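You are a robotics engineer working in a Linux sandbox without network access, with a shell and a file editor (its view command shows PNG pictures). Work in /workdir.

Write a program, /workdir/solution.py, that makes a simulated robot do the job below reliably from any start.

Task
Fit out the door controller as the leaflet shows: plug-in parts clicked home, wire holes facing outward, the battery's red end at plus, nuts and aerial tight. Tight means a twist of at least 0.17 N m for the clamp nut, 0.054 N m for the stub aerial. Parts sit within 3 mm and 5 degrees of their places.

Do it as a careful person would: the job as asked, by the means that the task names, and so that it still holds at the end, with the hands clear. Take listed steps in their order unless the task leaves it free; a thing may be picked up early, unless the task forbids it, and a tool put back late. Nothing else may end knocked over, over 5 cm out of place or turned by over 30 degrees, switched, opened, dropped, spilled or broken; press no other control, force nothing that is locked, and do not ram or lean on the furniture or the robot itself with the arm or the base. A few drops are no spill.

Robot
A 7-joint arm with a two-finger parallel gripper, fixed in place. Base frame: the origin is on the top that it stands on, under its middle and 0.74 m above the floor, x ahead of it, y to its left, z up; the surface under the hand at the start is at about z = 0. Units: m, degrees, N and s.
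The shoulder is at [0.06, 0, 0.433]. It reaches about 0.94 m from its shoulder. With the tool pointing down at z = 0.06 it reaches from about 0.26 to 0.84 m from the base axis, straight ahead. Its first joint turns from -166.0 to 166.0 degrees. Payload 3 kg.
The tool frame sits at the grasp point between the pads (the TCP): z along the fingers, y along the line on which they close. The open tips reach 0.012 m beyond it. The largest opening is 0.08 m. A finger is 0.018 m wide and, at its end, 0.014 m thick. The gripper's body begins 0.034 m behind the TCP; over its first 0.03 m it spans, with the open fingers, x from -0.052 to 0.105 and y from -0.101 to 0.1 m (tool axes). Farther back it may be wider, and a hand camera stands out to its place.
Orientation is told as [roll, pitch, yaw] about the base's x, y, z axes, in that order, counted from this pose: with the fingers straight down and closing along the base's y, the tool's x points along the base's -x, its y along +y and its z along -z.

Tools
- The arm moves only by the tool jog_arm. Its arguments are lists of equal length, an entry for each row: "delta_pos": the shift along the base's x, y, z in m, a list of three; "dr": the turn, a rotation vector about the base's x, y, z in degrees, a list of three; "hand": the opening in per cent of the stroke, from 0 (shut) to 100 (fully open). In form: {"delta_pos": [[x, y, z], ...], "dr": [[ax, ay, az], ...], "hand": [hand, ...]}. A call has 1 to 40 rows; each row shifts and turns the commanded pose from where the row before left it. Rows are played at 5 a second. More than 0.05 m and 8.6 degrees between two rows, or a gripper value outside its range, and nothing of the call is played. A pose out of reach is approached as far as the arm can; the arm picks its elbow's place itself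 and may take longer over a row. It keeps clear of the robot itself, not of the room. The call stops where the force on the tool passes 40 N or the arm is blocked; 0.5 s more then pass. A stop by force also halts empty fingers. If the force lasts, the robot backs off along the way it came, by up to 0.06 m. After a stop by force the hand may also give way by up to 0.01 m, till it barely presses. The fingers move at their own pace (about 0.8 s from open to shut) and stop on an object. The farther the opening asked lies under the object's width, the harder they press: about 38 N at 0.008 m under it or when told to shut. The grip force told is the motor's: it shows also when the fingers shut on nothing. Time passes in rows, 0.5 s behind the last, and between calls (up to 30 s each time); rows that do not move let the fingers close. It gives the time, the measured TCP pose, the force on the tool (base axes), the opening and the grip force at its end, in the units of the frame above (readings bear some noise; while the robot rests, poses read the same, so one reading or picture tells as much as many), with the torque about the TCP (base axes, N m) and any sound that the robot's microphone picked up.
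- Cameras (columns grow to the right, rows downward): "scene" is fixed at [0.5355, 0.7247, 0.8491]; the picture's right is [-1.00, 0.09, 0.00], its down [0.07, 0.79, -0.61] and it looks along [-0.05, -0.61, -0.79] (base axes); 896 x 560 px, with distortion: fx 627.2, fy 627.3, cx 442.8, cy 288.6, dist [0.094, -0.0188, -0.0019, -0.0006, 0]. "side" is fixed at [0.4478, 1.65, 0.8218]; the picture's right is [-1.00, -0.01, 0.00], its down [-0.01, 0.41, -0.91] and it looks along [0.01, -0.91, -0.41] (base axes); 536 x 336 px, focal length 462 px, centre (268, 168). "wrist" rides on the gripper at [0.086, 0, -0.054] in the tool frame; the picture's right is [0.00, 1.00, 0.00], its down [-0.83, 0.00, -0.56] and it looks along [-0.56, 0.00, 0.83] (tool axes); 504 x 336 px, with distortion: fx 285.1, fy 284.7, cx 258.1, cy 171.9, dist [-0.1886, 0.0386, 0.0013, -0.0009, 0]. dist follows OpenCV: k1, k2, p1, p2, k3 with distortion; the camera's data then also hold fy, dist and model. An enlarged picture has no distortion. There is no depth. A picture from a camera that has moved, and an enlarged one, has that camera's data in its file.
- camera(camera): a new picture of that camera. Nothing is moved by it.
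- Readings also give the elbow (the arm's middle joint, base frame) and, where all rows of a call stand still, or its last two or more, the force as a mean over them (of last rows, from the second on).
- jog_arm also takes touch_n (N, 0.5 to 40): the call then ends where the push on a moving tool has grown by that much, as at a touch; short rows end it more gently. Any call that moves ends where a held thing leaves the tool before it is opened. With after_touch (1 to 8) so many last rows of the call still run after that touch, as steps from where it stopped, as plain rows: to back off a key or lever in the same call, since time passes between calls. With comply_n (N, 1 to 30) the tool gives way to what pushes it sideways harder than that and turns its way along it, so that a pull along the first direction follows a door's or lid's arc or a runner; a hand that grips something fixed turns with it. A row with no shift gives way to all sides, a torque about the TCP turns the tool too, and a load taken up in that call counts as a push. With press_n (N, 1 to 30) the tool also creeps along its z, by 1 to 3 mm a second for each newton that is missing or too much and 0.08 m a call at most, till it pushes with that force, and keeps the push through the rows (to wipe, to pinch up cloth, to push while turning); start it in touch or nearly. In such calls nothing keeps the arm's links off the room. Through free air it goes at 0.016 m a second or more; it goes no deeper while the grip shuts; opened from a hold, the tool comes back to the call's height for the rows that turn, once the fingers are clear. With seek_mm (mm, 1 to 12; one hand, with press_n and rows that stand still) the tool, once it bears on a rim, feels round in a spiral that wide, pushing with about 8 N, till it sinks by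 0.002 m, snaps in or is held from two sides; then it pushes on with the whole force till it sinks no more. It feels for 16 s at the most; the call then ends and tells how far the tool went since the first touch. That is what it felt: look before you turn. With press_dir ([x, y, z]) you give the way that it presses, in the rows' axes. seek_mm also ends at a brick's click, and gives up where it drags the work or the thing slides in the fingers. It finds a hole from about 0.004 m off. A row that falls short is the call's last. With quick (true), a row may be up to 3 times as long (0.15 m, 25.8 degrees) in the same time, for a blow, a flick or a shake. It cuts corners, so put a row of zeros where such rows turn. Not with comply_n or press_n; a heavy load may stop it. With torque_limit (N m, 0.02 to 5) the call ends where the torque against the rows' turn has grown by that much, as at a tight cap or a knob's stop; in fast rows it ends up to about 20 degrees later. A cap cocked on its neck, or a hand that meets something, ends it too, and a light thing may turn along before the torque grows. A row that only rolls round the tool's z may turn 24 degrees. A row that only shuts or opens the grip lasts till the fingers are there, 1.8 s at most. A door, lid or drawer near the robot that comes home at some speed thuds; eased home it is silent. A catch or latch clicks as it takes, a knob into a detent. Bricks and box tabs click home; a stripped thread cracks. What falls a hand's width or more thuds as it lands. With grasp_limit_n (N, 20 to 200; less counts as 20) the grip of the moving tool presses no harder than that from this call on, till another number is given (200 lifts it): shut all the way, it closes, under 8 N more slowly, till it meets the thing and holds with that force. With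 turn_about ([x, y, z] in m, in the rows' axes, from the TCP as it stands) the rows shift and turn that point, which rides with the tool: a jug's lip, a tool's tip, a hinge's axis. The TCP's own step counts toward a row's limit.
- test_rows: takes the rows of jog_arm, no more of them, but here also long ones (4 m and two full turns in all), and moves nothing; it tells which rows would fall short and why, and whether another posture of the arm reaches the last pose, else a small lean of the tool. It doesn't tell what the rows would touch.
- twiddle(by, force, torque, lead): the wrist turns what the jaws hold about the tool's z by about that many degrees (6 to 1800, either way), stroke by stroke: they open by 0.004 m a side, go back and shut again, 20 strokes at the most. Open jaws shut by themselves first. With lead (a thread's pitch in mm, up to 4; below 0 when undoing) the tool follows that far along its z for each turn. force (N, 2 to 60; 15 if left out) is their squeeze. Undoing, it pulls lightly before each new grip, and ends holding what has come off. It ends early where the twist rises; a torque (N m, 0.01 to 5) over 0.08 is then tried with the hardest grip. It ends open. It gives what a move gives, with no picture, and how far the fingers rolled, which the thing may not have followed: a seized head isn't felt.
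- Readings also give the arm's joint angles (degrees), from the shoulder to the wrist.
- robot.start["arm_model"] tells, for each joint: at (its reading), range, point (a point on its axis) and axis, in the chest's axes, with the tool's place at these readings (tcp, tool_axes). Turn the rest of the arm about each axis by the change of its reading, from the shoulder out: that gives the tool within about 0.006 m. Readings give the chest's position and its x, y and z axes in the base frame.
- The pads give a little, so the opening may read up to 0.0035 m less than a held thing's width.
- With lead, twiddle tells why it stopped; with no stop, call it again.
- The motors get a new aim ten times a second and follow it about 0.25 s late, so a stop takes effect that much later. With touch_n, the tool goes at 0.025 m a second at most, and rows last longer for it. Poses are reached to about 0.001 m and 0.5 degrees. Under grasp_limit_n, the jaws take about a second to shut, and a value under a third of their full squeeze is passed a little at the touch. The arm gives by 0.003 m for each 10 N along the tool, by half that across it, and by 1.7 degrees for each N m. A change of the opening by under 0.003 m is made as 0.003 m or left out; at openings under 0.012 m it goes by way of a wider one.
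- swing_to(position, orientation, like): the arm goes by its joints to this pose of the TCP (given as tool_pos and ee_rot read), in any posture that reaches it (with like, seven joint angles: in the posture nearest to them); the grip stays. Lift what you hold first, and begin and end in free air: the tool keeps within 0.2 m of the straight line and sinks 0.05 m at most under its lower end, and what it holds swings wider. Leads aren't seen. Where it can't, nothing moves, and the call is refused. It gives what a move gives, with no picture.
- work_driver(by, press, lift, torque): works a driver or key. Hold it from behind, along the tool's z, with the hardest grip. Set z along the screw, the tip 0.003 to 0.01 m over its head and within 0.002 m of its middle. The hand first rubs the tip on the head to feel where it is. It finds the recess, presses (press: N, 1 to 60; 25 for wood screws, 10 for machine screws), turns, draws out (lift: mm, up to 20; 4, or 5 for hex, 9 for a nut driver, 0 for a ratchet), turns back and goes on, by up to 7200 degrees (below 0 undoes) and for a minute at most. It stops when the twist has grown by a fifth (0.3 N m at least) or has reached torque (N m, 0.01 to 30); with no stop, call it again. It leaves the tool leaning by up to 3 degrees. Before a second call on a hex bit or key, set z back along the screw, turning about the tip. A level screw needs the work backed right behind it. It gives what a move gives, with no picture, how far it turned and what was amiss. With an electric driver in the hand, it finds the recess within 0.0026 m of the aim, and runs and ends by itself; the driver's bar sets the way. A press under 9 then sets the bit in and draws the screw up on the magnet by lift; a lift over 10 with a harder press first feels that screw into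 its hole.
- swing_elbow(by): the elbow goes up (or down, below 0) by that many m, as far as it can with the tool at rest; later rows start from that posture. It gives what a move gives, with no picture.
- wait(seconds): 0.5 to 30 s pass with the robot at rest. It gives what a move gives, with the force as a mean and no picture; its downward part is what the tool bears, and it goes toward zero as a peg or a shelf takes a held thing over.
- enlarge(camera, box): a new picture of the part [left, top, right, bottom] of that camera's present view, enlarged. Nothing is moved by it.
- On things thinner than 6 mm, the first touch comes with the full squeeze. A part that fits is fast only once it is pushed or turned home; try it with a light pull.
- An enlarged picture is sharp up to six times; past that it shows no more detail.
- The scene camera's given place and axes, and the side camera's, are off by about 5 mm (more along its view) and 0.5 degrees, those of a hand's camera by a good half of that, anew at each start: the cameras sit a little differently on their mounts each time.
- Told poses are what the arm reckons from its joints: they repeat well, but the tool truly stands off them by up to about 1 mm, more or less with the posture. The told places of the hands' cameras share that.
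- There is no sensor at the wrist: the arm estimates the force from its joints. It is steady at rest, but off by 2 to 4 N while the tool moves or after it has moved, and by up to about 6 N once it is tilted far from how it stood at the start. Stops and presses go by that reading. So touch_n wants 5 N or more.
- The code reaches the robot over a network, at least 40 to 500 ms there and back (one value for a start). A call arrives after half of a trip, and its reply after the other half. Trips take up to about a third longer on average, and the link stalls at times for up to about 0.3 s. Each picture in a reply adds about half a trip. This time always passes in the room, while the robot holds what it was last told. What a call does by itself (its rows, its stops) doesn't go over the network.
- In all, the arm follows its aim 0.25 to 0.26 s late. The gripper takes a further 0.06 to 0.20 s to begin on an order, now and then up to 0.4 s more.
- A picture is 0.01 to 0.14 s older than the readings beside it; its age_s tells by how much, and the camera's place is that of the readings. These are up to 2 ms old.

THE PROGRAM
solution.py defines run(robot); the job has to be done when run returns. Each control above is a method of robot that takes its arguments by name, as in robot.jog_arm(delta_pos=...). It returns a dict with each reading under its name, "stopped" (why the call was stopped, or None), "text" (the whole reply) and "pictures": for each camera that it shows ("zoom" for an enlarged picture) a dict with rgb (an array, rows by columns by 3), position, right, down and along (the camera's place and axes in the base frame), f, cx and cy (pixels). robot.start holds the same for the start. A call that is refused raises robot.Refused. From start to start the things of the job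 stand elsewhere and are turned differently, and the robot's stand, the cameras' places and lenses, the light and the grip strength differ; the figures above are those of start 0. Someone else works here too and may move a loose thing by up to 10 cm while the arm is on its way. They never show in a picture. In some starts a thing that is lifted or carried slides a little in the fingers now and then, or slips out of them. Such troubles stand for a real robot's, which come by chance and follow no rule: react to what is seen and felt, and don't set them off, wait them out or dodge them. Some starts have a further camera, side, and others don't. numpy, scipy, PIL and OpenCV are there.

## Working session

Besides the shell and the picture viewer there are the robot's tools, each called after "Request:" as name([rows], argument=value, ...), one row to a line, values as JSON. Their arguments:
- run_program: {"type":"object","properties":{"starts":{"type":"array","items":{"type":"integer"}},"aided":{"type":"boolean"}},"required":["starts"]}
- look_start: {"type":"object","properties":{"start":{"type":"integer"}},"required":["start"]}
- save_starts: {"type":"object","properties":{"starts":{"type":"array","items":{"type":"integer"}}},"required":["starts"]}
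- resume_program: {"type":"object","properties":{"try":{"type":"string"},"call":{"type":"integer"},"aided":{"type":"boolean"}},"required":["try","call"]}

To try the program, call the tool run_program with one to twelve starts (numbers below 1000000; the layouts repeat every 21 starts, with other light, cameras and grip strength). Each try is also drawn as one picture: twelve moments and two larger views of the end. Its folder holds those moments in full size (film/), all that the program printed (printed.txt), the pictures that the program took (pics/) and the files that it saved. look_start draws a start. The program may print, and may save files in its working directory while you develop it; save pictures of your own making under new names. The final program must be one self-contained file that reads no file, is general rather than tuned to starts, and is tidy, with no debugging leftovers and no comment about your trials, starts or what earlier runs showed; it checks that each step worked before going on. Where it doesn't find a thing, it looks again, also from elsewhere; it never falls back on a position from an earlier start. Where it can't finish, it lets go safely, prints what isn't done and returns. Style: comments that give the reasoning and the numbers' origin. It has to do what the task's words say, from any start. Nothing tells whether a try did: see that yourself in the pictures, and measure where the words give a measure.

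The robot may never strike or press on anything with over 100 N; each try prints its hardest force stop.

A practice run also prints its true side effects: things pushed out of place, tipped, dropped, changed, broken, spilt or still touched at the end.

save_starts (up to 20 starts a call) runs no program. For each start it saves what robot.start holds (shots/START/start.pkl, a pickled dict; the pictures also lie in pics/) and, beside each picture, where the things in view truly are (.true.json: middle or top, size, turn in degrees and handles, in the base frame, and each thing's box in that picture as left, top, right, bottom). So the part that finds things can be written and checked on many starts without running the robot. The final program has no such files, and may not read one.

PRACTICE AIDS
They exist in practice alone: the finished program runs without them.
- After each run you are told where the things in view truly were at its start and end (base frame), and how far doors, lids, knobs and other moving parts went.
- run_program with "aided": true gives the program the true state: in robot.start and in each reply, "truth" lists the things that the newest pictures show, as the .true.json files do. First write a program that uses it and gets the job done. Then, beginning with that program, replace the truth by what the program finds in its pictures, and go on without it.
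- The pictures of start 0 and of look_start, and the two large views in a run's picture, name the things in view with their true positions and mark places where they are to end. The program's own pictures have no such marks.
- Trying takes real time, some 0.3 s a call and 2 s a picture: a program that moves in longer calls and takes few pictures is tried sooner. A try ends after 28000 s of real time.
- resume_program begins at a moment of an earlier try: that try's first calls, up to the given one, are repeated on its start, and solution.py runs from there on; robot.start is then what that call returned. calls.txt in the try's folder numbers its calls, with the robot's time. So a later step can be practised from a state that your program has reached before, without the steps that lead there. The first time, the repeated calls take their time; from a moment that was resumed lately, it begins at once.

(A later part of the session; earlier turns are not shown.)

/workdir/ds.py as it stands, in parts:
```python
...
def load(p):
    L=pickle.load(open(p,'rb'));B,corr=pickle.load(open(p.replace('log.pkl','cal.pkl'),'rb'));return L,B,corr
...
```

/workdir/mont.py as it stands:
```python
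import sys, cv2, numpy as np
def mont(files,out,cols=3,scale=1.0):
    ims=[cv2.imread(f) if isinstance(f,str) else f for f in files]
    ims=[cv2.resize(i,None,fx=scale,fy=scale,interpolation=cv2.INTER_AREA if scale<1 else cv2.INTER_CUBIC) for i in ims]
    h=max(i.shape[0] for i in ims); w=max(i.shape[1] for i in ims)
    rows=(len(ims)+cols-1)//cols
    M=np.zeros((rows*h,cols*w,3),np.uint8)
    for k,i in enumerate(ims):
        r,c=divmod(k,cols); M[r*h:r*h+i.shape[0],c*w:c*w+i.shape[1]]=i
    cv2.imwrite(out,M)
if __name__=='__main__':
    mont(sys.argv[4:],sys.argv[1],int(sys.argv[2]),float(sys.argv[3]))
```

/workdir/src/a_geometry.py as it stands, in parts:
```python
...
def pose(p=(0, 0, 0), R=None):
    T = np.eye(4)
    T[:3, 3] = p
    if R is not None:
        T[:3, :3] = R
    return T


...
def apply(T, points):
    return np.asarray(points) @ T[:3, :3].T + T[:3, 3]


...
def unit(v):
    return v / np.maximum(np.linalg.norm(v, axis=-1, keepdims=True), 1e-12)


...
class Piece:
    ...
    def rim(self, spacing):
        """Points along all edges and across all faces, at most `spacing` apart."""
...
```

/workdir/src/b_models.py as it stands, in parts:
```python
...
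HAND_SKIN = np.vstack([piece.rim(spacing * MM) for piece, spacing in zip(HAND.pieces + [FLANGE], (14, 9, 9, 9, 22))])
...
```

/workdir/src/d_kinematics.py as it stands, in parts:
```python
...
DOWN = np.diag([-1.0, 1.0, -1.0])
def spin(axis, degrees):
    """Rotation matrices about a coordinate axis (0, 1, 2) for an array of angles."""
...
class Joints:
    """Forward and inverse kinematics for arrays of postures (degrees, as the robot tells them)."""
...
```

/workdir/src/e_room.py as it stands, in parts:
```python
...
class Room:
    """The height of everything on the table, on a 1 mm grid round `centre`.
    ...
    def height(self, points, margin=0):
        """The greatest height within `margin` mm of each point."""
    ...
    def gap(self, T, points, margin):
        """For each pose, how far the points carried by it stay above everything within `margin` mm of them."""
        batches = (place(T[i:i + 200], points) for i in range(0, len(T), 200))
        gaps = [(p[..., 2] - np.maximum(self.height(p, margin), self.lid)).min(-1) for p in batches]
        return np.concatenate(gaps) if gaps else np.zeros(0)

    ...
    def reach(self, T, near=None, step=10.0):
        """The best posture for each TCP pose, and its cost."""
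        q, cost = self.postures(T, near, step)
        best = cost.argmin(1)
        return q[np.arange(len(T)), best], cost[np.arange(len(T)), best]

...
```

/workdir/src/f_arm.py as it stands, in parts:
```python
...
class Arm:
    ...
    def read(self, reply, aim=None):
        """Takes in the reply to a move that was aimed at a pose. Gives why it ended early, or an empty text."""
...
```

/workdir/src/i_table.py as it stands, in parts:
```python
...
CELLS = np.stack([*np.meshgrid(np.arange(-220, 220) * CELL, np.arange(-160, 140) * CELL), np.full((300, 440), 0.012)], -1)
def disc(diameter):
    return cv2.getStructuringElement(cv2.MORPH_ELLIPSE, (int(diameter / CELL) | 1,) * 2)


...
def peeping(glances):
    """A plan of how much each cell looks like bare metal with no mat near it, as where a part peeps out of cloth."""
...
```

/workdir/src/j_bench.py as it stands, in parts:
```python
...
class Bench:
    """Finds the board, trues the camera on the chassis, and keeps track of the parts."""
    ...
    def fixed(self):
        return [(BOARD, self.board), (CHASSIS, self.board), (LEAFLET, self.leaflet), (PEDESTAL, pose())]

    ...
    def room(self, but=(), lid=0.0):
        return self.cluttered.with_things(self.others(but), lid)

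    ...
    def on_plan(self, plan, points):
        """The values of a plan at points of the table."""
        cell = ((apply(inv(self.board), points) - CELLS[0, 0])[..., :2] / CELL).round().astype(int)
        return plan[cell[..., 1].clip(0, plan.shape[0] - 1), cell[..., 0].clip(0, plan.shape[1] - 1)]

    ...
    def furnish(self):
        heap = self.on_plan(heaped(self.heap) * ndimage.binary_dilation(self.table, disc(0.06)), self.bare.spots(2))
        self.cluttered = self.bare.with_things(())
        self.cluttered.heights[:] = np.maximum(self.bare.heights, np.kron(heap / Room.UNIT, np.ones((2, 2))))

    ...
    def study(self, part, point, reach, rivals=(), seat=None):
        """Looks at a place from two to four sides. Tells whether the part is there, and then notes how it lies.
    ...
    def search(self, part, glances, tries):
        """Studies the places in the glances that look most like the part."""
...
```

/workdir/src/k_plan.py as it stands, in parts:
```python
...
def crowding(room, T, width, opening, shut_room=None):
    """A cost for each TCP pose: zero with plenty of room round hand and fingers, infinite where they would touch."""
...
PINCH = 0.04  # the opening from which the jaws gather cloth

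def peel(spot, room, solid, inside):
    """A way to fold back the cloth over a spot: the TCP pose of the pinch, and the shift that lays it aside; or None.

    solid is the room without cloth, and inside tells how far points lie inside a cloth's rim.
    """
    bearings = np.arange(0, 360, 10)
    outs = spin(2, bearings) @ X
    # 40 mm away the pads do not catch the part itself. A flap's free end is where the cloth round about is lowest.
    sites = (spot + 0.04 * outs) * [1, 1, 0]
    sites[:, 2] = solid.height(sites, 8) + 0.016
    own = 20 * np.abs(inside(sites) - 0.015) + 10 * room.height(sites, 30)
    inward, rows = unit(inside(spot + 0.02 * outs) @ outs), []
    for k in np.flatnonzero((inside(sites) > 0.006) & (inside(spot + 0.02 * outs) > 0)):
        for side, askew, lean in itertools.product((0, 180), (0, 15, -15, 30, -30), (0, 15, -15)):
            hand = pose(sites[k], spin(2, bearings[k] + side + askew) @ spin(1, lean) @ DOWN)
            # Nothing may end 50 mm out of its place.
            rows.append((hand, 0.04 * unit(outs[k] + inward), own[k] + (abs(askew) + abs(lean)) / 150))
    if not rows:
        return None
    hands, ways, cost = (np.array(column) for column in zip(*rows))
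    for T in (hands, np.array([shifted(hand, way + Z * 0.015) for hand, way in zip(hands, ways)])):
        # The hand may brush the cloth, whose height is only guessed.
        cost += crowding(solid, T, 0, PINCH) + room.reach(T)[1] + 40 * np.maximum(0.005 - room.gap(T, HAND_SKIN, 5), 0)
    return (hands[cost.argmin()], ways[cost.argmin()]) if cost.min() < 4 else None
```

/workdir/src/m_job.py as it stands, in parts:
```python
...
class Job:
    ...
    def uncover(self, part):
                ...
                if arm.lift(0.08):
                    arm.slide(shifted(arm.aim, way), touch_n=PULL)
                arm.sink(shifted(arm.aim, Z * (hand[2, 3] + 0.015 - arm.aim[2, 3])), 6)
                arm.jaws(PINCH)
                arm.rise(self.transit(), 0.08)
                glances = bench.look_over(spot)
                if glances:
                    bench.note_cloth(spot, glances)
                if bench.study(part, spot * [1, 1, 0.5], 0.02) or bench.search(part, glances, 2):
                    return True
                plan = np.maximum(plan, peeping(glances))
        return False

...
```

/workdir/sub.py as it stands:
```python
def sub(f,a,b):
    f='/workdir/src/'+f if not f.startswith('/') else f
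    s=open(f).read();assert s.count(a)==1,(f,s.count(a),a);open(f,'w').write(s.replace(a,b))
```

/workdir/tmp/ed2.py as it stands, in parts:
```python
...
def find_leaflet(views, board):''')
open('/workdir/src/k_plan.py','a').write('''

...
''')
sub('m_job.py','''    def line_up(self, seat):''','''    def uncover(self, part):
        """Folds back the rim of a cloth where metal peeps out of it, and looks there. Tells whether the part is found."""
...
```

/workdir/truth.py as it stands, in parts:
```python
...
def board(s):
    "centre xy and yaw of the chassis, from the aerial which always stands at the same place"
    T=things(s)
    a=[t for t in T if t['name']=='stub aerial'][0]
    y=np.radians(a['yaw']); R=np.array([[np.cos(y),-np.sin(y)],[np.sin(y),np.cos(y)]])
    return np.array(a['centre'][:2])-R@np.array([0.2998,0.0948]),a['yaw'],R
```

```bash
cd /workdir && cat t65.py && cat x_cloth2.py && cat dbg.py && cat mk.sh fk.sh x_sel.py
```

```text
from t54 import *
for n in (10,31,52):
    b=Bench.__new__(Bench);b.arm=type('A',(),{})();b.arm.joints=Joints(pickle.load(open('/workdir/shots/0/start.pkl','rb')))
    b.board,b.leaflet,b.white,b.table,b.heap,G=pickle.load(open(f'tmp/gl{n}.pkl','rb'));b.parts=[];b.bare=Room(b.arm.joints,b.board[:3,3],b.fixed());b.furnish()
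    gl=[type('G',(),dict(cells=c,share=s,shade=h))() for c,s,h,_ in G]
    plan_=peeping(gl)*(b.heap > 0.008) * (b.heap < 0.04) * ndimage.binary_erosion(b.table, disc(0.04));spot=apply(b.board,CELLS).reshape(-1,3)[plan_.argmax()]
    t=time.time();m=peel(spot,b.room(),b.bare,functools.partial(b.on_plan,b.heap))
    print(n,plan_.max(),spot,m and (m[0][:3,3],Rotation.from_matrix(m[0][:3,:3]@DOWN).as_euler('xyz',degrees=True),m[1],b.on_plan(b.heap,m[0][:3,3]),b.room().gap(m[0][None],HAND_SKIN,5)),b.on_plan(b.heap,np.array([.512,.25,0])),time.time()-t)

_B,_L=np.array([[-0.00218, 1.0, 0.0, 0.28448], [-1.0, -0.00218, 0.0, -0.05027], [0.0, 0.0, 1.0, -0.00022], [0.0, 0.0, 0.0, 1.0]]),np.array([[0.00959, 0.99995, -0.00325, 0.46351], [-0.99995, 0.00959, -0.00025, -0.03659], [-0.00022, 0.00326, 0.99999, 0.00031], [0.0, 0.0, 0.0, 1.0]])
_V=[((0.506,0.246),-80),((0.512,0.249),-70),((0.500,0.246),-80),((0.522,0.257),-70),((0.506,0.246),-65),((0.517,0.253),-80)]

def run(robot):
    r=_Robot(robot);arm=Arm(r);_S['kind']='red fuse';x=robot.start['tool_pos']
    k=int(np.argmin(np.linalg.norm(np.array(_XS)-x,axis=1)));site,yaw=_V[k];P('variant',k,site,yaw)
    room=Room(arm.joints,_B[:3,3],[(BOARD,_B),(CHASSIS,_B),(LEAFLET,_L),(PEDESTAL,pose())],lid=.15)
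    T=pose((*site,.016),spin(2,yaw)@DOWN);arm.jaws(.04)
    def look(tag):
        v=arm.photo(np.array([.49,.275,.005]),.06);_save(tag,v.rgb[:,:,::-1]);P(tag)
    q=room.with_things(()).approach(T,.18,arm.q)[0];P(arm.travel(room,shifted(T,Z*.18),q))
    arm.slide(shifted(T,Z*.05),.08);arm.sink(T,6);arm.jaws(0);look('shut')
    arm.lift(.04);look('up4');arm.lift(.04);look('up8')
    rows=[[0,0,.02],[0,0,-.02]]*4
    arm.read(r.jog_arm(delta_pos=rows,dr=[[0,0,0]]*8,hand=[0]*8),arm.aim);look('shaken')
    arm.slide(shifted(arm.aim,np.array([.03,-.026,0])),.04,touch_n=15);arm.sink(shifted(arm.aim,Z*(.031-arm.aim[2,3])),6);arm.jaws(.04);arm.slide(shifted(arm.aim,Z*.12),.08);look('after')
_XS=[[0.4188, -0.2834, 0.2718], [0.3029, 0.3841, 0.3367], [0.4285, -0.1484, 0.3539], [0.4758, -0.0947, 0.3], [0.4664, 0.1331, 0.2522], [0.4889, -0.0413, 0.297]]


# ======== development only: logging wrappers
import pickle,time,os
_out=open('out.txt','w');_t0=time.time();_S={'n':0,'t':0,'img':0}
np.set_printoptions(precision=2,suppress=True,linewidth=200)
def P(*x): print(_S['n'],round(_S['t']),*x,file=_out,flush=True)
U6=np.array([1e3,1e3,1e3,57.3,57.3,57.3])
def _pack(v): return dict(jpg=cv2.imencode('.png',v.rgb)[1],f=v.f,c=v.centre,T=v.T,told=v.told,bl=[b[1] for b in v.blockers])
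def _draw(view,shape,T,bl=()):
    im=(255*(view.rgb/255.)**.7).astype(np.uint8)[:,:,::-1].copy();i=shape.visible(T,view,bl)
    a=view.project(apply(T,shape.points[i]-shape.strokes[i]*.25));b=view.project(apply(T,shape.points[i]+shape.strokes[i]*.25))
    for p,q in zip((a*16).astype(int).tolist(),(b*16).astype(int).tolist()): cv2.line(im,p,q,(255,0,255),1,cv2.LINE_AA,4)
    return im
_tf=open('truth.txt','w')
def _truth(r):
    try:
        t=r.get('truth') or [];t=t['things'] if isinstance(t,dict) else t;key=_S.get('kind','? ?').split()
        for x in t:
            if key[0] in x['name'] and key[-1] in x['name']: print(_S['n'],x['name'],x.get('centre'),x.get('yaw'),x.get('tilt'),x.get('foot_top_z'),file=_tf,flush=True)
    except Exception as e: print(repr(e),file=_tf)
def _save(tag,im,obj=None):
    _S['img']+=1;n=f"d{_S['img']:03d}_{tag}".replace(' ','_');cv2.imwrite(n+'.jpg',im)
    if obj is not None: pickle.dump(obj,open(n+'.pkl','wb'))
    return n[:4]
class _Robot:
    def __init__(s,r): s.r=r;s.start=r.start;s.Refused=r.Refused;s.calls=open('texts.txt','w')
    def __getattr__(s,k):
        f=getattr(s.r,k)
        def g(**a):
            _S['n']+=1
            if _S['t']>_S.get('cap',3000) and not _S.get('capped'): _S['capped']=1;P('TIME CAP');raise TimeoutError('cap')
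            try: r=f(**a)
            except s.Refused as e: P('  REFUSED',k,str(e)[:150],'from',_S.get('q'),a if k=='swing_to' else '');raise
            _S['t']=r.get('time_s',_S['t']);_S['q']=r.get('joint angles');o={x:y for x,y in a.items() if x not in('delta_pos','dr','hand','position','orientation','like','box','camera')}
            if k=='enlarge': _truth(r)
            else:
                print(_S['n'],k,o,np.sum(a.get('delta_pos',[[0]]),0)*1e3,a.get('hand',[''])[-1],r['text'].replace('\n',' | '),file=s.calls,flush=True)
                extra={x:y for x,y in r.items() if x not in('stopped','text','time_s','tool_pos','ee_rot','ft_force','ft_torque','opening','finger_force','joint angles','elbow','pictures','chest position','chest axes','truth','stops so far','mean force') and not x.startswith(('joints allow','stopped in'))}
                if o or r.get('stopped') or extra: P('   ',k[:3],o,(np.sum(a.get('delta_pos',[[0]]),0)*1e3).round(1),'z',round(r['tool_pos'][2]*1e3,1),'F',r['ft_force'],'o',round(r['opening']*1e3,1),str(r.get('stopped') or '')[:60],str(extra or '')[:200])
            return r
        return g
def _wrap(owner,name,after):
    f=owner[name] if isinstance(owner,dict) else getattr(owner,name)
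    def g(*a,**k):
        t=time.process_time()
        try: r=f(*a,**k)
        except Trouble as e: P('TROUBLE in',name,e);raise
        if after: after(r,time.process_time()-t,*a,**k)
        return r
    owner.__setitem__(name,g) if isinstance(owner,dict) else setattr(owner,name,g)
_G=globals()
def _a(r,dt,kind,views,white,things,seeds,shifts):
    n=_save('study_'+kind.name,np.hstack([_draw(v,kind.shape,r[0],things)[:,86:418] for v in views]),dict(kind=kind.name,views=[_pack(v) for v in views],T=r[0],white=white,seed=seeds[0],shifts=shifts))
    P('  interpret',n,kind.name,len(views),'score',round(float(r[1])),'lead',round(min(float(r[2]),999)),r[3],(apply(r[0],kind.shape.middle)*1e3).round(1),'up',r[0][2,:3],round(dt,1))
_wrap(_G,'interpret',_a)
def _a(r,dt,shape,T,views,sigmas,prior=None,blockers=()):
    who=__import__('sys')._getframe(2).f_code.co_name
    if who in('interpret','calibrate','find_leaflet'): return
    if who=='interpret': return
    n=_save(who,np.hstack([_draw(v,shape,r[0],blockers) for v in views]),dict(views=[_pack(v) for v in views],T=T,R=r[0],prior=prior))
    d=difference(r[0],T);c=apply(T,shape.middle) if shape is not CHASSIS else views[0].on_level(views[0].size/2,.025)
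    d[:3]=apply(r[0]@inv(T),c)-c;P('  ',who,n,(d*U6).round(1))
_wrap(_G,'refine',_a)
_judge=judge
def judge(*a):
    f=_judge(*a)
    def g(U): r=f(U);_S.setdefault('sh',[]).append(r);return r
    return g
_wrap(Job,'look_again',lambda *a:P('     shares',np.round(_S.pop('sh',[9])[-1],2)))
_wrap(_G,'match_board',lambda r,dt,*a:P('match_board',round(r[1],2)))
def _a(r,dt,T,stations,c,j):
    P('calibrate',len(stations),r[0][:3,3]*1e3,round(np.degrees(np.arctan2(r[0][1,0],r[0][0,0])),2),difference(r[1],pose())*U6,round(dt,1))
    pickle.dump(dict(T=T,stations=[[_pack(v) for v in s] for q,s in stations],q=[q for q,s in stations],r=r),open('cal.pkl','wb'))
_wrap(_G,'calibrate',_a)
def _a(r,dt,part,*a):
    if r is None: return P('PLAN none',part.kind.name,round(dt,1))
    g=r.grasp;lean=lambda H:round(np.degrees(np.arccos(min(-H[2,2],1)))*np.sign(H[2,0]+1e-9))
    P('PLAN',part.kind.name,'up',part.T[2,:3],'width',round(r.width*1e3,1),round(r.opening*1e3),'at',(g[:3,3]*1e3).round(1),'lean',lean(r.hand),'SNATCH' if r.goal is None else (lean(r.goal@g),'SEAT' if r.seats else f'stage {(r.goal[:2,3]*1e3).round()} up {r.goal[2,:3]}'),round(dt,1))
_wrap(_G,'plan',_a);_wrap(_G,'snatch',_a)
_chk=Hold.check
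def _check(h):
    T0=h.T;_S['sh']=[];r=_chk(h);d=difference(h.T,T0);c=h.kind.shape.middle;d[:3]=apply(h.T,c)-apply(T0,c)
    P('   CHECK',r,np.array(_S.pop('sh')),'moved' if d.any() else '',(d*U6).round(1) if d.any() else '');return r
Hold.check=_check
_wrap(Arm,'push',lambda r,dt,a,T,f:P('   PUSH',f,'left',round(r*1e3,1),'clicked',a.clicked))
_wrap(Job,'line_up',lambda r,dt,j,seat:P('   LINEUP shift',((r-seat)[:3,3]*1e3).round(1)))
_wrap(Job,'enter',lambda r,dt,j,seat,f:P('   ENTERED at',((r-seat)[:3,3]*1e3).round(1),'off',(((j.arm.T@j.hold.T)-seat)[:3,3]*1e3).round(1)))
_wrap(Job,'screw',lambda r,dt,j,seat:P('   SCREWED',j.hold.part.screwed))
_wrap(Job,'recover',lambda r,dt,j,t:P('RECOVERED from',t))
_wrap(Bench,'off_seat',lambda r,dt,b,p:P('   off_seat',round(r[0]*1e3,1),round(r[1]*1e3,1),round(r[2],1)) if r[0]<.02 else None)
_wrap(Room,'low_route',lambda r,dt,*a:P('   low_route',None if r is None else len(r),round(dt,1)))
def _state(b): return dict(board=b.board,leaflet=b.leaflet,white=b.white,table=b.table,heap=b.heap,corr=b.arm.correction,parts=[(p.T,p.fitted) for p in b.parts],heights=b.cluttered.heights,centre=b.cluttered.centre)
def _dump(b,name):
    import zlib;open(name,'wb').write(zlib.compress(pickle.dumps(_state(b)),1))
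_wrap(Bench,'take_stock',lambda r,dt,b:(P('stock missing',[p.kind.name for p in b.parts if p.T is None],round(dt),'MB',__import__('resource').getrusage(0).ru_maxrss//1024),_dump(b,'stock.pkz')))
_wrap(Bench,'survey',lambda r,dt,b,*a:P('survey',len(r)//4,round(dt)))
_wrap(Bench,'__init__',lambda r,dt,b,*a:P('bench',round(dt)))
_wrap(Job,'fit',lambda r,dt,j,p:(P('FITTED' if p.fitted else 'LEFT' if p.screwed else 'FAILED',p.kind.name,'cpu',round(time.process_time()),'real',round(time.time()-_t0)),_dump(j.bench,f'state{j.bench.parts.index(p):02d}.pkz')))
def _a(r,dt,room,q0,q1,load):
    if r is None:
        import zlib;P('   NO ROUTE',_S['n'],q0,q1);open(f"noroute{_S['n']}.pkz",'wb').write(zlib.compress(pickle.dumps((room.centre,room.heights,room.lid,q0,q1,load)),1))
_wrap(Room,'route',_a)
_fit=Job.fit
def _f(j,p): _S['kind']=p.kind.name;return _fit(j,p)
Job.fit=_f
_work=Job.work
def _w(j):
    try: _work(j)
    except Exception: P(__import__('traceback').format_exc());raise
Job.work=_w
for _n in('take','put','seat'): _wrap(Job,_n,None)
_wrap(Bench,'find_again',lambda r,dt,b,p:P('find_again',p.kind.name,r))
_run=run
def run(robot): _run(_Robot(robot))
_wrap(_G,'drag',lambda r,dt,p,*a:P('DRAG',r and (r.hand[:3,3]*1e3,Rotation.from_matrix(r.hand[:3,:3]@DOWN).as_euler('xyz',degrees=True),r.opening,r.way*1e3),round(dt,1)))
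_wrap(Job,'draw',None)
_cb=Bench.check_board
def _f2(b):
    o=b.board;t=time.process_time();_cb(b);P('CHECK_BOARD',(difference(b.board,o)*U6).round(1),round(time.process_time()-t,1))
Bench.check_board=_f2
def _a(r,dt,shape,*a):
    if shape is CHASSIS: P('   agree',round(r[1]/max(r[0],1e-3),2))
_wrap(_G,'agreement',_a)
_wrap(_G,'peel',lambda r,dt,s,*a:P('PEEL',s,r and (r[0][:3,3]*1e3,Rotation.from_matrix(r[0][:3,:3]@DOWN).as_euler('xyz',degrees=True),r[1]*1e3),round(dt,1)))
_wrap(Job,'uncover',lambda r,dt,*a:P('UNCOVER',r))
#!/bin/bash
cat src/*.py "$@" > solution.py
#!/bin/bash
cd /workdir; export OMP_NUM_THREADS=1 OPENBLAS_NUM_THREADS=1; ./mk.sh dbg.py $EXTRA
for n in "$@"; do (timeout 1500 python3 fk.py $n 2>&1 | tail -5) & done; wait

def _w(j):
    b=j.bench;b.take_stock()
    if b.parts[0].T is None or b.parts[0].middle[0]>.45: j.fit(b.parts[0])
    else:
        for p in sorted(b.parts[6:8],key=lambda p:p.middle[1] if p.T is not None else -9)[:1]: j.fit(p)
    true=b.board;wrong=shifted(true@pose(R=turn(Z,2)),np.array([.03,-.012,0]))
    for p in b.parts:
        if p.T is not None and b.bare.height(p.middle)>0: p.T=wrong@inv(true)@p.T
    b.board=wrong;b.bare=Room(j.arm.joints,wrong[:3,3],b.fixed());b.check_board();P('BOARD ERROR',(difference(b.board,true)*U6).round(2))
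Job.work=_w
```

```bash
cd /workdir && cat src/f_arm.py src/e_room.py
```

```text
# ---------------------------------------------------------------- moving and taking pictures

class Trouble(Exception):
    """A step did not go as planned."""


class Slipped(Trouble):
    """The part has left the fingers."""


class Stuck(Trouble):
    """No move is known that would help."""


STROKE = 0.08
GIVE = 0.3 * MM  # how far the arm gives along the tool for each newton
# The battery's 5 N and the force reading's error make up to 9 N at rest and 14 N on the move; the chassis lifts at 16 N.
BURDEN, PULL = 10.5, 15


class Arm:
    """The robot's controls in terms of poses, with the latest readings.

    T is the TCP's measured pose; aim is the commanded one, which rows start from. T wanders round it by some tenths of a mm.
    """

    def __init__(self, robot):
        self.robot, self.joints = robot, Joints(robot.start)
        self.load, self.clicked = np.zeros((0, 3)), False
        self.read(robot.start)
        self.asked = self.opening
        lens = robot.start['pictures']['wrist']
        self.lens = np.array([[lens['f'], 0, lens['cx']], [0, lens.get('fy', lens['f']), lens['cy']], [0, 0, 1]])
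        self.distortion, self.frame = np.array(lens.get('dist', np.zeros(5)), float), np.array(lens['rgb'].shape[1::-1])
        self.mount = inv(self.T) @ self.told_camera(lens)
        self.correction = pose()

    @staticmethod
    def told_camera(picture):
        U, _, V = np.linalg.svd(np.array([picture['right'], picture['down'], picture['along']]).T)
        return pose(picture['position'], U @ V)

    def read(self, reply, aim=None):
        """Takes in the reply to a move that was aimed at a pose. Gives why it ended early, or an empty text."""
        self.T = pose(reply['tool_pos'], Rotation.from_euler('xyz', reply['ee_rot'], degrees=True).as_matrix() @ DOWN)
        self.q, self.opening, self.burden = np.array(reply['joint angles']), reply['opening'], -reply['ft_force'][2]
        self.clicked |= 'snap' in str(reply.get('heard'))
        self.stopped = reply.get('stopped') or 'out of reach' * ('out of reach' in reply.get('text', ''))
        self.aim = self.T if self.stopped or aim is None else aim
        if len(self.load) and self.asked == 0 and ('left the tool' in self.stopped or self.opening < 0.002):
            raise Slipped('the part slipped out of the fingers')
        return self.stopped

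    def slide(self, T, speed=0.025, **options):
        """A straight move at the opening last asked for. Gives why it ended early, or an empty text."""
        start, step = self.aim, difference(T, self.aim)
        # Five rows a second, and at most 6 degrees in a row.
        count = int(np.clip(np.ceil(max(np.linalg.norm(step[:3]) * 5 / speed, np.degrees(np.linalg.norm(step[3:])) / 6)), 1, 40))
        self.read(self.robot.jog_arm(delta_pos=[(step[:3] / count).tolist()] * count, dr=[np.degrees(step[3:] / count).tolist()] * count,
                                     hand=[float(np.clip(100 * self.asked / STROKE, 0, 100))] * count, **options), T)
        if 'as much as was asked' in self.stopped and step[:3].any():
            # After a touch the commanded pose stays on the line, as far along as the tool got.
            self.aim = nudged(start, step * ((self.T - start)[:3, 3] @ step[:3]) / (step[:3] @ step[:3]))
        return self.stopped

    def jaws(self, opening):
        self.asked = opening
        self.slide(self.aim)

    def sink(self, T, force, speed=0.025):
        """Feels its way down to T. Gives the height that is left."""
        left = np.inf
        # The estimated force can mistake the joints' friction for a touch, but hardly twice at one height.
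        for _ in range(4):
            before, stopped = left, self.slide(T, speed, touch_n=force)
            left = self.T[2, 3] - T[2, 3]
            if not stopped or left < MM or before - left < 0.7 * MM:
                break
        return left

    def push(self, T, force):
        """Presses down towards T with about that force, and eases off again. Gives the height that is left."""
        # A stop comes 0.3 s late; at 8 mm/s that is 8 N more.
        if not self.slide(shifted(T, -Z * (MM + force * GIVE)), 0.008, touch_n=min(force, 40)):
            left = self.T[2, 3] - T[2, 3]
            self.slide(shifted(self.aim, Z * (self.T[2, 3] - self.aim[2, 3])), 0.05)
            return left
        return self.T[2, 3] - T[2, 3]

    def outline(self):
        """Points of the fingers and of what they hold, in the tool's frame."""
        return np.vstack([fingers(self.opening, FINGER_SKIN[::2]), self.load])

    def headroom(self, room, T):
        """How far the hand has to rise from T to be well over everything."""
        return 0.024 - room.gap(T[None], np.vstack([HAND_SKIN, self.outline()]), 15)[0]

    def lift(self, height):
        """Straight up. Tells whether the hand got there; it tries twice, since a single jolt in the force means nothing."""
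        T = shifted(self.aim, Z * height)
        for _ in range(2):
            if self.slide(T, touch_n=PULL) in ('', 'out of reach') or self.burden > BURDEN:
                return self.burden <= BURDEN
        return False

    def rise(self, room, least=0.0):
        """Up by `least`, or as far as it takes to be well over everything."""
        height = max(least, self.headroom(room, self.T))
        if height > 0.004 and not self.lift(height):
            raise Trouble('the hand is held back')

    def swing(self, T, q, halvings=3):
        angles = Rotation.from_matrix(T[:3, :3] @ DOWN).as_euler('xyz', degrees=True)
        try:
            self.read(self.robot.swing_to(position=T[:3, 3].tolist(), orientation=angles.tolist(), like=q.tolist()), T)
        except self.robot.Refused:
            # A long swing past the straight wrist is refused. So it goes the same way in halves, and at last in a straight line.
            if halvings:
                half = (self.q + q) / 2
                self.swing(self.joints.chain(half)[0], half, halvings - 1)
                self.swing(T, q, halvings - 1)
            else:
                self.slide(T, 0.06)
        if self.stopped:
            raise Trouble(f'stopped on the way: {self.stopped}')

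    def travel(self, room, T, q):
        """Through free air to the TCP pose T, in the posture q. Tells whether there is a way."""
        self.rise(room)
        way = room.low_route(self.q, q, self.outline()) if len(self.load) else None
        if way is None:
            way = room.route(self.q, q, self.outline())
        if way is not None:
            for posture in [leg for ends in zip([self.q, *way], way) for leg in self.joints.legs(*ends)][:-1]:
                self.swing(self.joints.chain(posture)[0], posture)
            self.swing(T, q)
        return way is not None

    def pixel(self, point):
        """Where a point lies in the wrist camera's raw picture, and its distance along the view."""
        c = apply(inv(self.T @ self.mount @ self.correction), point)
        if c[2] < 0.02 or np.hypot(c[0], c[1]) > 1.3 * c[2]:
            return np.full(2, -1.0), c[2]
        return cv2.projectPoints(c[None], np.zeros(3), np.zeros(3), self.lens, self.distortion)[0].ravel(), c[2]

    def photo(self, point, radius):
        """An enlarged picture of a ball round a point."""
        centre, distance = self.pixel(point)
        # Past six times an enlargement shows no more.
        size = self.frame * np.clip(2 * radius * self.lens[1, 1] / max(distance, 0.02) / self.frame[1], 1 / 6, 1)
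        return self.enlarge(np.clip(centre - size / 2, 0, self.frame - size), size)

    def quarters(self):
        """All that the wrist camera sees, in four pictures that overlap a little."""
        return [self.enlarge(0.46 * self.frame * corner, 0.54 * self.frame) for corner in itertools.product((0, 1), repeat=2)]

    def enlarge(self, corner, size):
        box = np.r_[corner, corner + size].round().astype(int).tolist()
        picture = self.robot.enlarge(camera='wrist', box=box)['pictures']['zoom']
        # The robot counts pixels from the picture's corner, this program from the first pixel's middle.
        view = View(picture['rgb'], picture['f'], [picture['cx'] - 0.5, picture['cy'] - 0.5], self.told_camera(picture))
        view.told, view.T = view.T, view.T @ self.correction
        # The arm goes on settling by up to 1 mm after a move, so the camera's pose is the newest news of the tool's.
        self.T = view.told @ inv(self.mount)
        view.blockers = [(FINGER, self.T @ side @ pose(Y * self.opening / 2)) for side in TWO_WAYS]
        return view

    def look_at(self, room, point, distance, earlier=(), apart_by=35.0, steepest=45.0, rolls=()):
        """Brings the wrist camera to face a point, from a direction at least `apart_by` degrees from the `earlier` ones.

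        rolls are earlier directions of the picture's right, which the new one has to differ from. Tells whether it got there.
        """
        rays = [Z] + [turn(Z, a) @ turn(Y, tilt) @ Z for tilt in (20, 33, 45) if tilt <= steepest for a in range(0, 360, 30)]
        rays = np.array([r for r in rays if all(r @ unit(e) < np.cos(np.radians(apart_by)) for e in earlier)]).reshape(-1, 3)
        cameras = []
        for far in distance * np.array([1.0, 1.25, 1.6]):
            # What stands beside the point must not hide the point's surroundings either.
            round_it = point + 0.015 * np.array([Z / 2, X, Y, -X, -Y])[:, None]
            clear = room.in_sight(point + far * rays, round_it).sum(0)
            for ray in rays[clear >= max(clear.max(initial=0) - 1, 2)]:
                right = unit(np.cross(Y, ray))
                facing = np.c_[right, np.cross(-ray, right), -ray]
                cameras += [pose(point + far * ray, facing @ spin(2, roll)) for roll in range(0, 360, 30)]
        cameras = np.array([c for c in cameras if all(c[:3, 0] @ r < 0.55 for r in rolls)]).reshape(-1, 4, 4)
        T = cameras @ inv(self.mount)
        free = (room.gap(T, np.vstack([HAND_OUTLINE, FLANGE.corners, fingers(STROKE, FINGER.corners), self.load]), 15) > 0.04) & (T[:, 2, 2] < -0.4)
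        T, cameras = T[free], cameras[free]
        q, cost = room.reach(T, self.q, 15.0)
        cost += 1.2 * (np.linalg.norm(cameras[:, :3, 3] - point, axis=1) / distance - 1)
        return any(self.travel(room, T[k], q[k]) for k in np.argsort(cost)[:6] if np.isfinite(cost[k]))


# ---------------------------------------------------------------- what is in the hand's way

class Room:
    """The height of everything on the table, on a 1 mm grid round `centre`.

    A height map has no overhangs, so wherever the hand is free it can also rise straight up.
    """

    CELLS, UNIT = 1400, 0.1 * MM

    def __init__(self, joints, centre, things=(), heights=None, lid=0.0):
        self.joints, self.centre = joints, np.asarray(centre)[:2]
        self.origin = self.centre - self.CELLS * MM / 2
        self.heights = np.zeros((self.CELLS, self.CELLS), np.int16) if heights is None else heights.copy()
        self.spread = {0: self.heights}
        # The lid is the height of whatever may stand anywhere without being known.
        self.lid = lid
        for shape, T in things:
            for piece in shape.pieces:
                self.stamp(piece, T)

    def with_things(self, things, lid=0.0):
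        return Room(self.joints, self.centre, things, self.heights, lid)

    def spots(self, every=1):
        """The middles of the cells, at their heights."""
        x, y = np.meshgrid(*(self.origin[:, None] + (np.arange(0, self.CELLS, every) + 0.5) * MM), indexing='ij')
        return np.stack([x, y, self.heights[::every, ::every] * self.UNIT], -1)

    def stamp(self, piece, T):
        corners = (apply(T, piece.corners)[:, :2] - self.origin) / MM
        (i0, j0), (i1, j1) = np.clip([np.floor(corners.min(0)), np.ceil(corners.max(0))], 0, self.CELLS).astype(int)
        x, y = self.origin[0] + (np.arange(i0, i1)[:, None] + 0.5) * MM, self.origin[1] + (np.arange(j0, j1) + 0.5) * MM
        top, bottom = np.full((i1 - i0, j1 - j0), 2.0), np.full((i1 - i0, j1 - j0), -2.0)
        for a, b, c, d in piece.planes @ inv(T):
            level = -(a * x + b * y + d) / (c if abs(c) > 1e-6 else 1e-6)
            top, bottom = (np.minimum(top, level), bottom) if c > -1e-6 else (top, np.maximum(bottom, level))
        patch = self.heights[i0:i1, j0:j1]
        patch[:] = np.maximum(patch, np.where(top >= bottom, top / self.UNIT, 0))

    def height(self, points, margin=0):
        """The greatest height within `margin` mm of each point."""
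        if margin not in self.spread:
            size = 2 * margin + 1
            disc = cv2.getStructuringElement(cv2.MORPH_ELLIPSE if margin < 9 else cv2.MORPH_RECT, (size, size))
            self.spread[margin] = cv2.dilate(self.heights, disc)
        cell = ((points[..., :2] - self.origin) / MM).astype(np.int32).clip(0, self.CELLS - 1)
        return self.spread[margin][cell[..., 0], cell[..., 1]] * self.UNIT

    def gap(self, T, points, margin):
        """For each pose, how far the points carried by it stay above everything within `margin` mm of them."""
        batches = (place(T[i:i + 200], points) for i in range(0, len(T), 200))
        gaps = [(p[..., 2] - np.maximum(self.height(p, margin), self.lid)).min(-1) for p in batches]
        return np.concatenate(gaps) if gaps else np.zeros(0)

    def ease(self, points):
        """How well a part could be handled at each point: the room round it, up to 0.12 m, less a toll for being near or far."""
        room_round = ndimage.distance_transform_edt(self.heights[::5, ::5] * self.UNIT < 0.02) * 0.005
        cell = ((points[..., :2] - self.origin) / 0.005).astype(int).clip(0, self.CELLS // 5 - 1)
        out = np.linalg.norm(points[..., :2] - self.joints.shoulder[:2], axis=-1)
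        return np.minimum(room_round[cell[..., 0], cell[..., 1]], 0.12) - 0.6 * np.maximum(np.abs(out - 0.48) - 0.07, 0)

    def arm_gap(self, q):
        """How far the arm stays from itself and, up to the wrist, from the room; the last link counts as part of the hand."""
        if 'balls' not in self.spread:
            coarse = self.heights.reshape(self.CELLS // 10, 10, -1, 10).max((1, 3)) * self.UNIT
            distance = np.maximum(np.hypot(*np.mgrid[-8:9, -8:9]) * 0.01 - 0.02, 0)
            cap = np.sqrt(np.maximum(BALL ** 2 - distance ** 2, 0))
            self.spread['balls'] = ndimage.grey_dilation(coarse, footprint=distance <= BALL, structure=cap, mode='nearest')
        T, balls = self.joints.chain(q)
        cell = ((balls[..., :-2, :2] - self.origin) / 0.01).astype(int).clip(0, self.CELLS // 10 - 1)
        above = (balls[..., :-2, 2] - np.maximum(self.spread['balls'][cell[..., 0], cell[..., 1]], self.lid + BALL)).min(-1)
        return np.minimum(above, self.joints.self_gap(q, T, balls))

    def postures(self, T, near, step):
        """Postures for each TCP pose, and their costs (infinite if not free); `near` favours short moves."""
        q = self.joints.postures(T, step)
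        cost = np.nan_to_num(self.joints.strain(q), nan=np.inf)
        if near is not None:
            way = np.abs(q - near)
            cost = cost + np.nan_to_num(way.max(-1) / 250 + way.sum(-1) / 1500)
        # Where there are many poses, only the cheapest dozen of each are worth the test for collisions.
        order = np.argsort(cost, 1)[:, :max(12, 600 // max(len(T), 1))]
        q, cost = np.take_along_axis(q, order[..., None], 1), np.take_along_axis(cost, order, 1)
        real = np.isfinite(cost)
        gap = self.arm_gap(q[real])
        cost[real] += np.where(gap > 0.008, 0.5 * np.maximum(1 - gap / 0.035, 0), np.inf)
        return q, cost

    def reach(self, T, near=None, step=10.0):
        """The best posture for each TCP pose, and its cost."""
        q, cost = self.postures(T, near, step)
        best = cost.argmin(1)
        return q[np.arange(len(T)), best], cost[np.arange(len(T)), best]

    def approach(self, T, height, near):
        """Up to three unlike postures, the best first, at a height over the TCP pose T, from which the arm can sink to it."""
        (low, high), cost = self.postures(np.array([T, shifted(T, Z * height)]), near, 3.0)
        change = np.nan_to_num(np.abs(high[:, None] - low).max(-1), nan=np.inf)
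        total, found = cost[1] + np.where(change < 15 + 250 * height, cost[0] + change / 40, np.inf).min(1), []
        while len(found) < 3 and np.isfinite(total.min()):
            found.append(high[total.argmin()])
            total[np.abs(high - found[-1]).max(1) < 30] = np.inf
        return found

    def way_is_free(self, q0, q1, load):
        """Whether hand, load (points in the tool's frame) and arm stay clear while the joints run evenly from q0 to q1."""
        share = np.linspace(0, 1, int(np.abs(q1 - q0).max() / 1.5) + 3)[:, None]
        q = q0 + share * (q1 - q0)
        T = self.joints.chain(q)[0]
        # The ends may be as tight as they are; away from them the way has to be wide.
        from_end = np.minimum(np.abs(q - q0).max(1), np.abs(q - q1).max(1))
        points, arm = np.vstack([HAND_SKIN, load]), self.arm_gap(q)
        tight, wide = self.gap(T[from_end <= 4], points, 4), self.gap(T[from_end > 4], points, 15)
        return ((tight > min(tight[0] - 0.002, 0.003)).all() and (wide > 0.02).all()
                and (arm > np.minimum(min(arm[0] - 0.002, 0) + 0.001 * from_end, 0.01)).all())

    def low_route(self, q0, q1, load):
        """Postures from q0 to q1 that keep the load low and over the table, in case it slips out; None if they are not free."""
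        legs = int(np.abs(q1 - q0).max() / 30) + 1
        share = np.linspace(0, 1, 8 * legs + 1)[:, None]
        even = q0 + share * (q1 - q0)
        T = self.joints.chain(even)[0]
        # The hand turns as evenly running joints would turn it, but goes straight, only keeping its distance from the robot.
        line = (T[0, :3, 3] + share * (T[-1, :3, 3] - T[0, :3, 3]) - self.joints.shoulder)[:, :2]
        out = np.linalg.norm(line, axis=1)
        T[:, :2, 3] = self.joints.shoulder[:2] + line * np.maximum(min(out[0], out[-1], 0.38) / out, 1)[:, None]
        ends = T[[0, -1], 2, 3]
        T[:, 2, 3] = ndimage.maximum_filter1d(T[:, 2, 3] + 0.032 - self.gap(T, np.vstack([HAND_SKIN, load]), 15), 17)
        found = self.joints.postures(T[::8], 2.0)
        way = found[np.arange(legs + 1), np.nan_to_num(((found - even[::8, None]) ** 2).sum(-1), nan=np.inf).argmin(1)]
        # Straight up at the start, or straight down at the end, only where that is more than a little.
        first, last = T[[0, -1], 2, 3] - ends < 0.012
        way = np.vstack([q0, way[int(first):legs + 1 - int(last)], q1])
        if np.isfinite(way).all() and all(np.abs(b - a).max() < 75 and self.way_is_free(a, b, load) for a, b in zip(way, way[1:])):
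            return way[1:]
        return None

    def route(self, q0, q1, load):
        """The postures to swing through from q0 to q1: straight if that is free, else up, over and down."""
        nodes = [q0, q1]
        ends = self.joints.chain(np.array(nodes))[0]
        for rise in (0.05, 0.13, 0.25):
            for q, T in zip((q0, q1), ends):
                found, cost = self.reach(shifted(T, rise * Z)[None], q, 4.0)
                nodes += [found[0]] if np.isfinite(cost[0]) else []
        # Easy postures with the hand 0.4 m over the table, 0.42 m out, join whatever else cannot be joined.
        bearings = np.degrees(np.arctan2(*(ends[:, 1::-1, 3] - self.joints.shoulder[1::-1]).T))
        nodes += [np.array([bearing, -15, 0, 140, 0, 55, roll]) for bearing, roll in
                  zip(np.linspace(*bearings, 3), np.linspace(q0[6], q1[6], 3))]
        # Postures strewn between the ends and those lead out of tight corners.
        rng = np.random.default_rng(0)
        share = rng.random((40, 7)) / 2 + rng.random((40, 1)) / 2
        strewn = np.vstack([q + share * (easy - q) for q, easy in ((q0, nodes[-3]), (q1, nodes[-1]))])
        gap = self.gap(self.joints.chain(strewn)[0], np.vstack([HAND_OUTLINE, FLANGE.corners, load]), 15)
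        nodes = np.vstack([nodes, strewn[(gap > 0.06) & (self.arm_gap(strewn) > 0.025)][::4]])
        seconds = 1 + np.abs(nodes[:, None] - nodes).max(-1) / 40
        free = {}
        while True:
            time, before = dijkstra(seconds, indices=0, return_predecessors=True)
            if not np.isfinite(time[1]):
                return None
            way = [1]
            while way[0] != 0:
                way.insert(0, before[way[0]])
            for a, b in zip(way, way[1:]):
                if (a, b) not in free:
                    free[a, b] = self.way_is_free(nodes[a], nodes[b], load)
                if not free[a, b]:
                    seconds[a, b] = np.inf
                    break
            else:
                return nodes[way[1:]]

    def in_sight(self, eyes, points, clear=0.03):
        """Which eyes have a free line to which points (the two broadcast), not counting its last `clear` m."""
        way = eyes - points
        along = clear + np.linspace(0, 1, 30) ** 1.7 * (np.linalg.norm(way, axis=-1, keepdims=True) - clear)
        line = points[..., None, :] + unit(way)[..., None, :] * along[..., None]
        past_robot = np.linalg.norm(line[..., :2] - self.joints.shoulder[:2], axis=-1) > 0.09
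        return ((line[..., 2] > self.height(line, 4)) & past_robot).all(-1)
```

```bash
cd /workdir && cat > t67.py <<'E'
from t54 import *
from mont import mont
ims=[]
for n in (10,31,52):
    b=Bench.__new__(Bench);b.arm=type('A',(),{})();b.arm.joints=Joints(pickle.load(open('/workdir/shots/0/start.pkl','rb')))
    b.board,b.leaflet,b.white,b.table,b.heap,G=pickle.load(open(f'tmp/gl{n}.pkl','rb'));b.parts=[];b.bare=Room(b.arm.joints,b.board[:3,3],b.fixed());b.furnish()
    gl=[type('G',(),dict(cells=c,share=s,shade=h))() for c,s,h,_ in G]
    plan_=peeping(gl)*(b.heap > 0.008) * (b.heap < 0.04) * ndimage.binary_erosion(b.table, disc(0.04));spot=apply(b.board,CELLS).reshape(-1,3)[plan_.argmax()]
    x,y=np.meshgrid(np.arange(.38,.62,.0006),np.arange(.40,.16,-.0006));pts=np.stack([x,y,0*x],-1)
    h=b.on_plan(b.heap,pts);im=cv2.applyColorMap((h*4000).clip(0,255).astype(np.uint8),cv2.COLORMAP_JET)
    f=lambda p:(int((p[0]-.38)/.0006),int((.40-p[1])/.0006))
    cv2.circle(im,f(spot),4,(255,255,255),-1);cv2.circle(im,f(spot),int(.04/.0006),(255,255,255),1)
    for p in ((.5,.246),(.506,.246)): cv2.circle(im,f(p),3,(0,255,0),-1)
    for p in ((.512,.249),(.517,.253),(.522,.257)): cv2.circle(im,f(p),3,(0,0,255),-1)
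    ims.append(im)
    print(n,spot)
    for bear in range(-120,30,10):
        s=spot+.04*spin(2,bear)@X
        ring=s+np.array([r*spin(2,a)@X for r in (.02,.04,.06) for a in range(0,360,20)])
        print('  ',bear,s[:2].round(3),round(float(b.on_plan(b.heap,s)),4),(b.on_plan(b.heap,ring)>0).mean().round(2),round(float(b.room().height(s,30)),3))
cv2.imwrite('v/m1.png',np.hstack(ims))
E
OMP_NUM_THREADS=1 python3 t67.py
```

```text
10 [0.492 0.283 0.012]
   -120 [0.472 0.249] 0.0 0.2 0.027
   -110 [0.478 0.246] 0.0 0.24 0.029
   -100 [0.485 0.244] 0.0 0.26 0.03
   -90 [0.492 0.243] 0.0 0.28 0.03
   -80 [0.499 0.244] 0.003 0.3 0.031
   -70 [0.505 0.246] 0.006 0.33 0.033
   -60 [0.512 0.249] 0.009 0.37 0.037
   -50 [0.517 0.253] 0.0126 0.41 0.041
   -40 [0.522 0.257] 0.0132 0.5 0.043
   -30 [0.526 0.263] 0.015 0.56 0.046
   -20 [0.529 0.269] 0.0192 0.65 0.049
   -10 [0.531 0.276] 0.0282 0.72 0.052
   0 [0.532 0.283] 0.033 0.74 0.055
   10 [0.531 0.29 ] 0.0318 0.72 0.057
   20 [0.529 0.297] 0.0264 0.76 0.06
31 [0.492 0.284 0.012]
   -120 [0.472 0.249] 0.0 0.2 0.027
   -110 [0.478 0.246] 0.0 0.24 0.029
   -100 [0.485 0.244] 0.0 0.28 0.03
   -90 [0.492 0.244] 0.0 0.28 0.032
   -80 [0.499 0.244] 0.0042 0.3 0.033
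   -70 [0.506 0.246] 0.0084 0.33 0.035
   -60 [0.512 0.249] 0.0108 0.37 0.039
   -50 [0.518 0.253] 0.0126 0.44 0.041
   -40 [0.522 0.258] 0.0126 0.48 0.044
   -30 [0.526 0.264] 0.015 0.56 0.047
   -20 [0.529 0.27 ] 0.0192 0.67 0.049
   -10 [0.531 0.277] 0.0282 0.72 0.052
   0 [0.532 0.284] 0.0342 0.72 0.056
   10 [0.531 0.291] 0.0342 0.74 0.058
   20 [0.529 0.297] 0.0294 0.76 0.063
52 [0.492 0.283 0.012]
   -120 [0.472 0.248] 0.0 0.2 0.027
   -110 [0.478 0.245] 0.0 0.24 0.029
   -100 [0.485 0.243] 0.0 0.28 0.03
   -90 [0.492 0.243] 0.0 0.28 0.03
   -80 [0.499 0.243] 0.0042 0.3 0.03
   -70 [0.505 0.245] 0.0084 0.33 0.033
   -60 [0.512 0.248] 0.0108 0.37 0.039
   -50 [0.517 0.252] 0.0126 0.44 0.041
   -40 [0.522 0.257] 0.0126 0.5 0.044
   -30 [0.526 0.263] 0.015 0.54 0.047
   -20 [0.529 0.269] 0.0192 0.63 0.049
   -10 [0.531 0.276] 0.0258 0.7 0.052
   0 [0.532 0.283] 0.0306 0.74 0.055
   10 [0.531 0.29 ] 0.0324 0.72 0.057
   20 [0.529 0.296] 0.0288 0.76 0.061
```

View /workdir/v/m1.png

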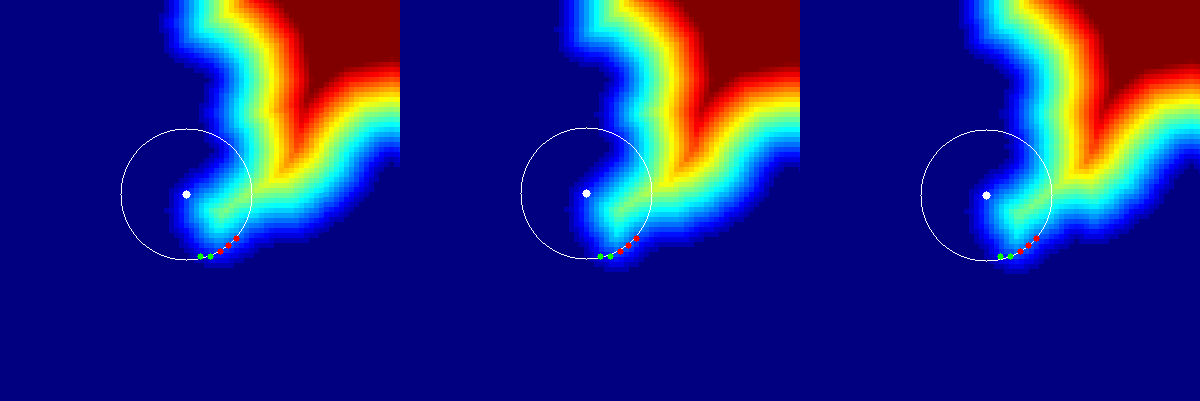

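```bash
cd /workdir && python3 - <<'E'
s=open('src/k_plan.py').read()
i=s.index('def peel(')
s=s[:i]+'''def peel(spot, room, solid, inside):
    """A way to fold back the cloth over a spot: the TCP pose of the pinch, and the shift that lays it aside; or None.

    solid is the room without cloth, and inside tells how far points lie inside a cloth's rim.
    """
    bearings = np.arange(0, 360, 5)
    outs = spin(2, bearings) @ X
    # 40 mm away the pads do not catch the part itself.
    sites = (spot + 0.04 * outs) * [1, 1, 0]
    sites[:, 2] = solid.height(sites, 8) + 0.016
    # Lifted by its middle, a flap hangs as a pouch with the part in it. Its free end is where there is the least cloth round about.
    cloth = sum((inside(sites[:, None] + far * outs) > 0).mean(1) for far in (0.02, 0.04, 0.06))
    usable = np.flatnonzero((inside(sites) > 0.004) & (inside(spot + 0.02 * outs) > 0))
    inward = unit(inside(spot + 0.02 * outs) @ outs)
    side, askew, lean = np.array(list(itertools.product((0, 180), (0, 15, -15, 30, -30), (0, 15, -15)))).T
    for k in usable[np.argsort(cloth[usable])]:
        hands = np.array([pose(sites[k], R) for R in spin(2, bearings[k] + side + askew) @ spin(1, lean) @ DOWN])
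        # Nothing may end 50 mm out of its place, and the flap's end falls up to 13 mm further than the hand goes.
        way, cost = 0.03 * unit(0.3 * outs[k] + inward), (np.abs(askew) + np.abs(lean)) / 150
        for T in (hands, pose(way + Z * 0.015) @ hands):
            # The hand may brush the cloth, whose height is only guessed.
            cost += crowding(solid, T, 0, PINCH) + room.reach(T)[1] + 40 * np.maximum(0.005 - room.gap(T, HAND_SKIN, 5), 0)
        if cost.min() < 3.5:
            return hands[cost.argmin()], way
    return None
'''
open('src/k_plan.py','w').write(s)
E
OMP_NUM_THREADS=1 python3 t65.py; ls runs | tail -30; grep -n "def spin" -A12 src/a_geometry.py
```

```text
10 0.1578013743979138 [0.492 0.283 0.012] (array([0.505, 0.246, 0.016]), array([  0., -15., -70.]), array([ 0.025, -0.017,  0.   ]), np.float32(0.006), array([-0.002])) 0.012 0.10263943672180176
31 0.21366229194427422 [0.492 0.284 0.012] (array([0.499, 0.244, 0.016]), array([ -0., -15., -80.]), array([ 0.025, -0.017,  0.   ]), np.float32(0.0042), array([0.005])) 0.0131814 0.11019778251647949
52 0.26003522299415993 [0.492 0.283 0.012] (array([0.499, 0.243, 0.016]), array([ -0., -15., -80.]), array([ 0.024, -0.018,  0.   ]), np.float32(0.0042), array([0.005])) 0.0131814 0.1276097297668457
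016_start28
016_start30
016_start31
016_start35
016_start41
018_start22
018_start23
018_start26
018_start32
018_start33
018_start34
018_start36
018_start40
018_start42
018_start49
019_start52
020_start10
020_start31
020_start52
021_start10
021_start15
021_start31
021_start36
021_start52
023_start10
023_start115
023_start31
023_start52
023_start73
023_start94
```

```bash
cd /workdir && python3 - <<'E'
from sub import sub
sub('m_job.py',"if bench.study(part, spot * [1, 1, 0.5], 0.02) or bench.search(part, glances, 2):","if bench.search(part, glances, 3) or bench.study(part, spot * [1, 1, 0.5], 0.02):")
E
./snap.sh peel2; time ./fk.sh 1 12
```

```text
bak/30_071916_peel2
All parts are fitted.
806 265 1192 []
relay: the part has slid too far between the pads
All parts are fitted.
1170 371 1639 []
real	8m39.195s
user	14m25.348s
sys	0m16.826s
```

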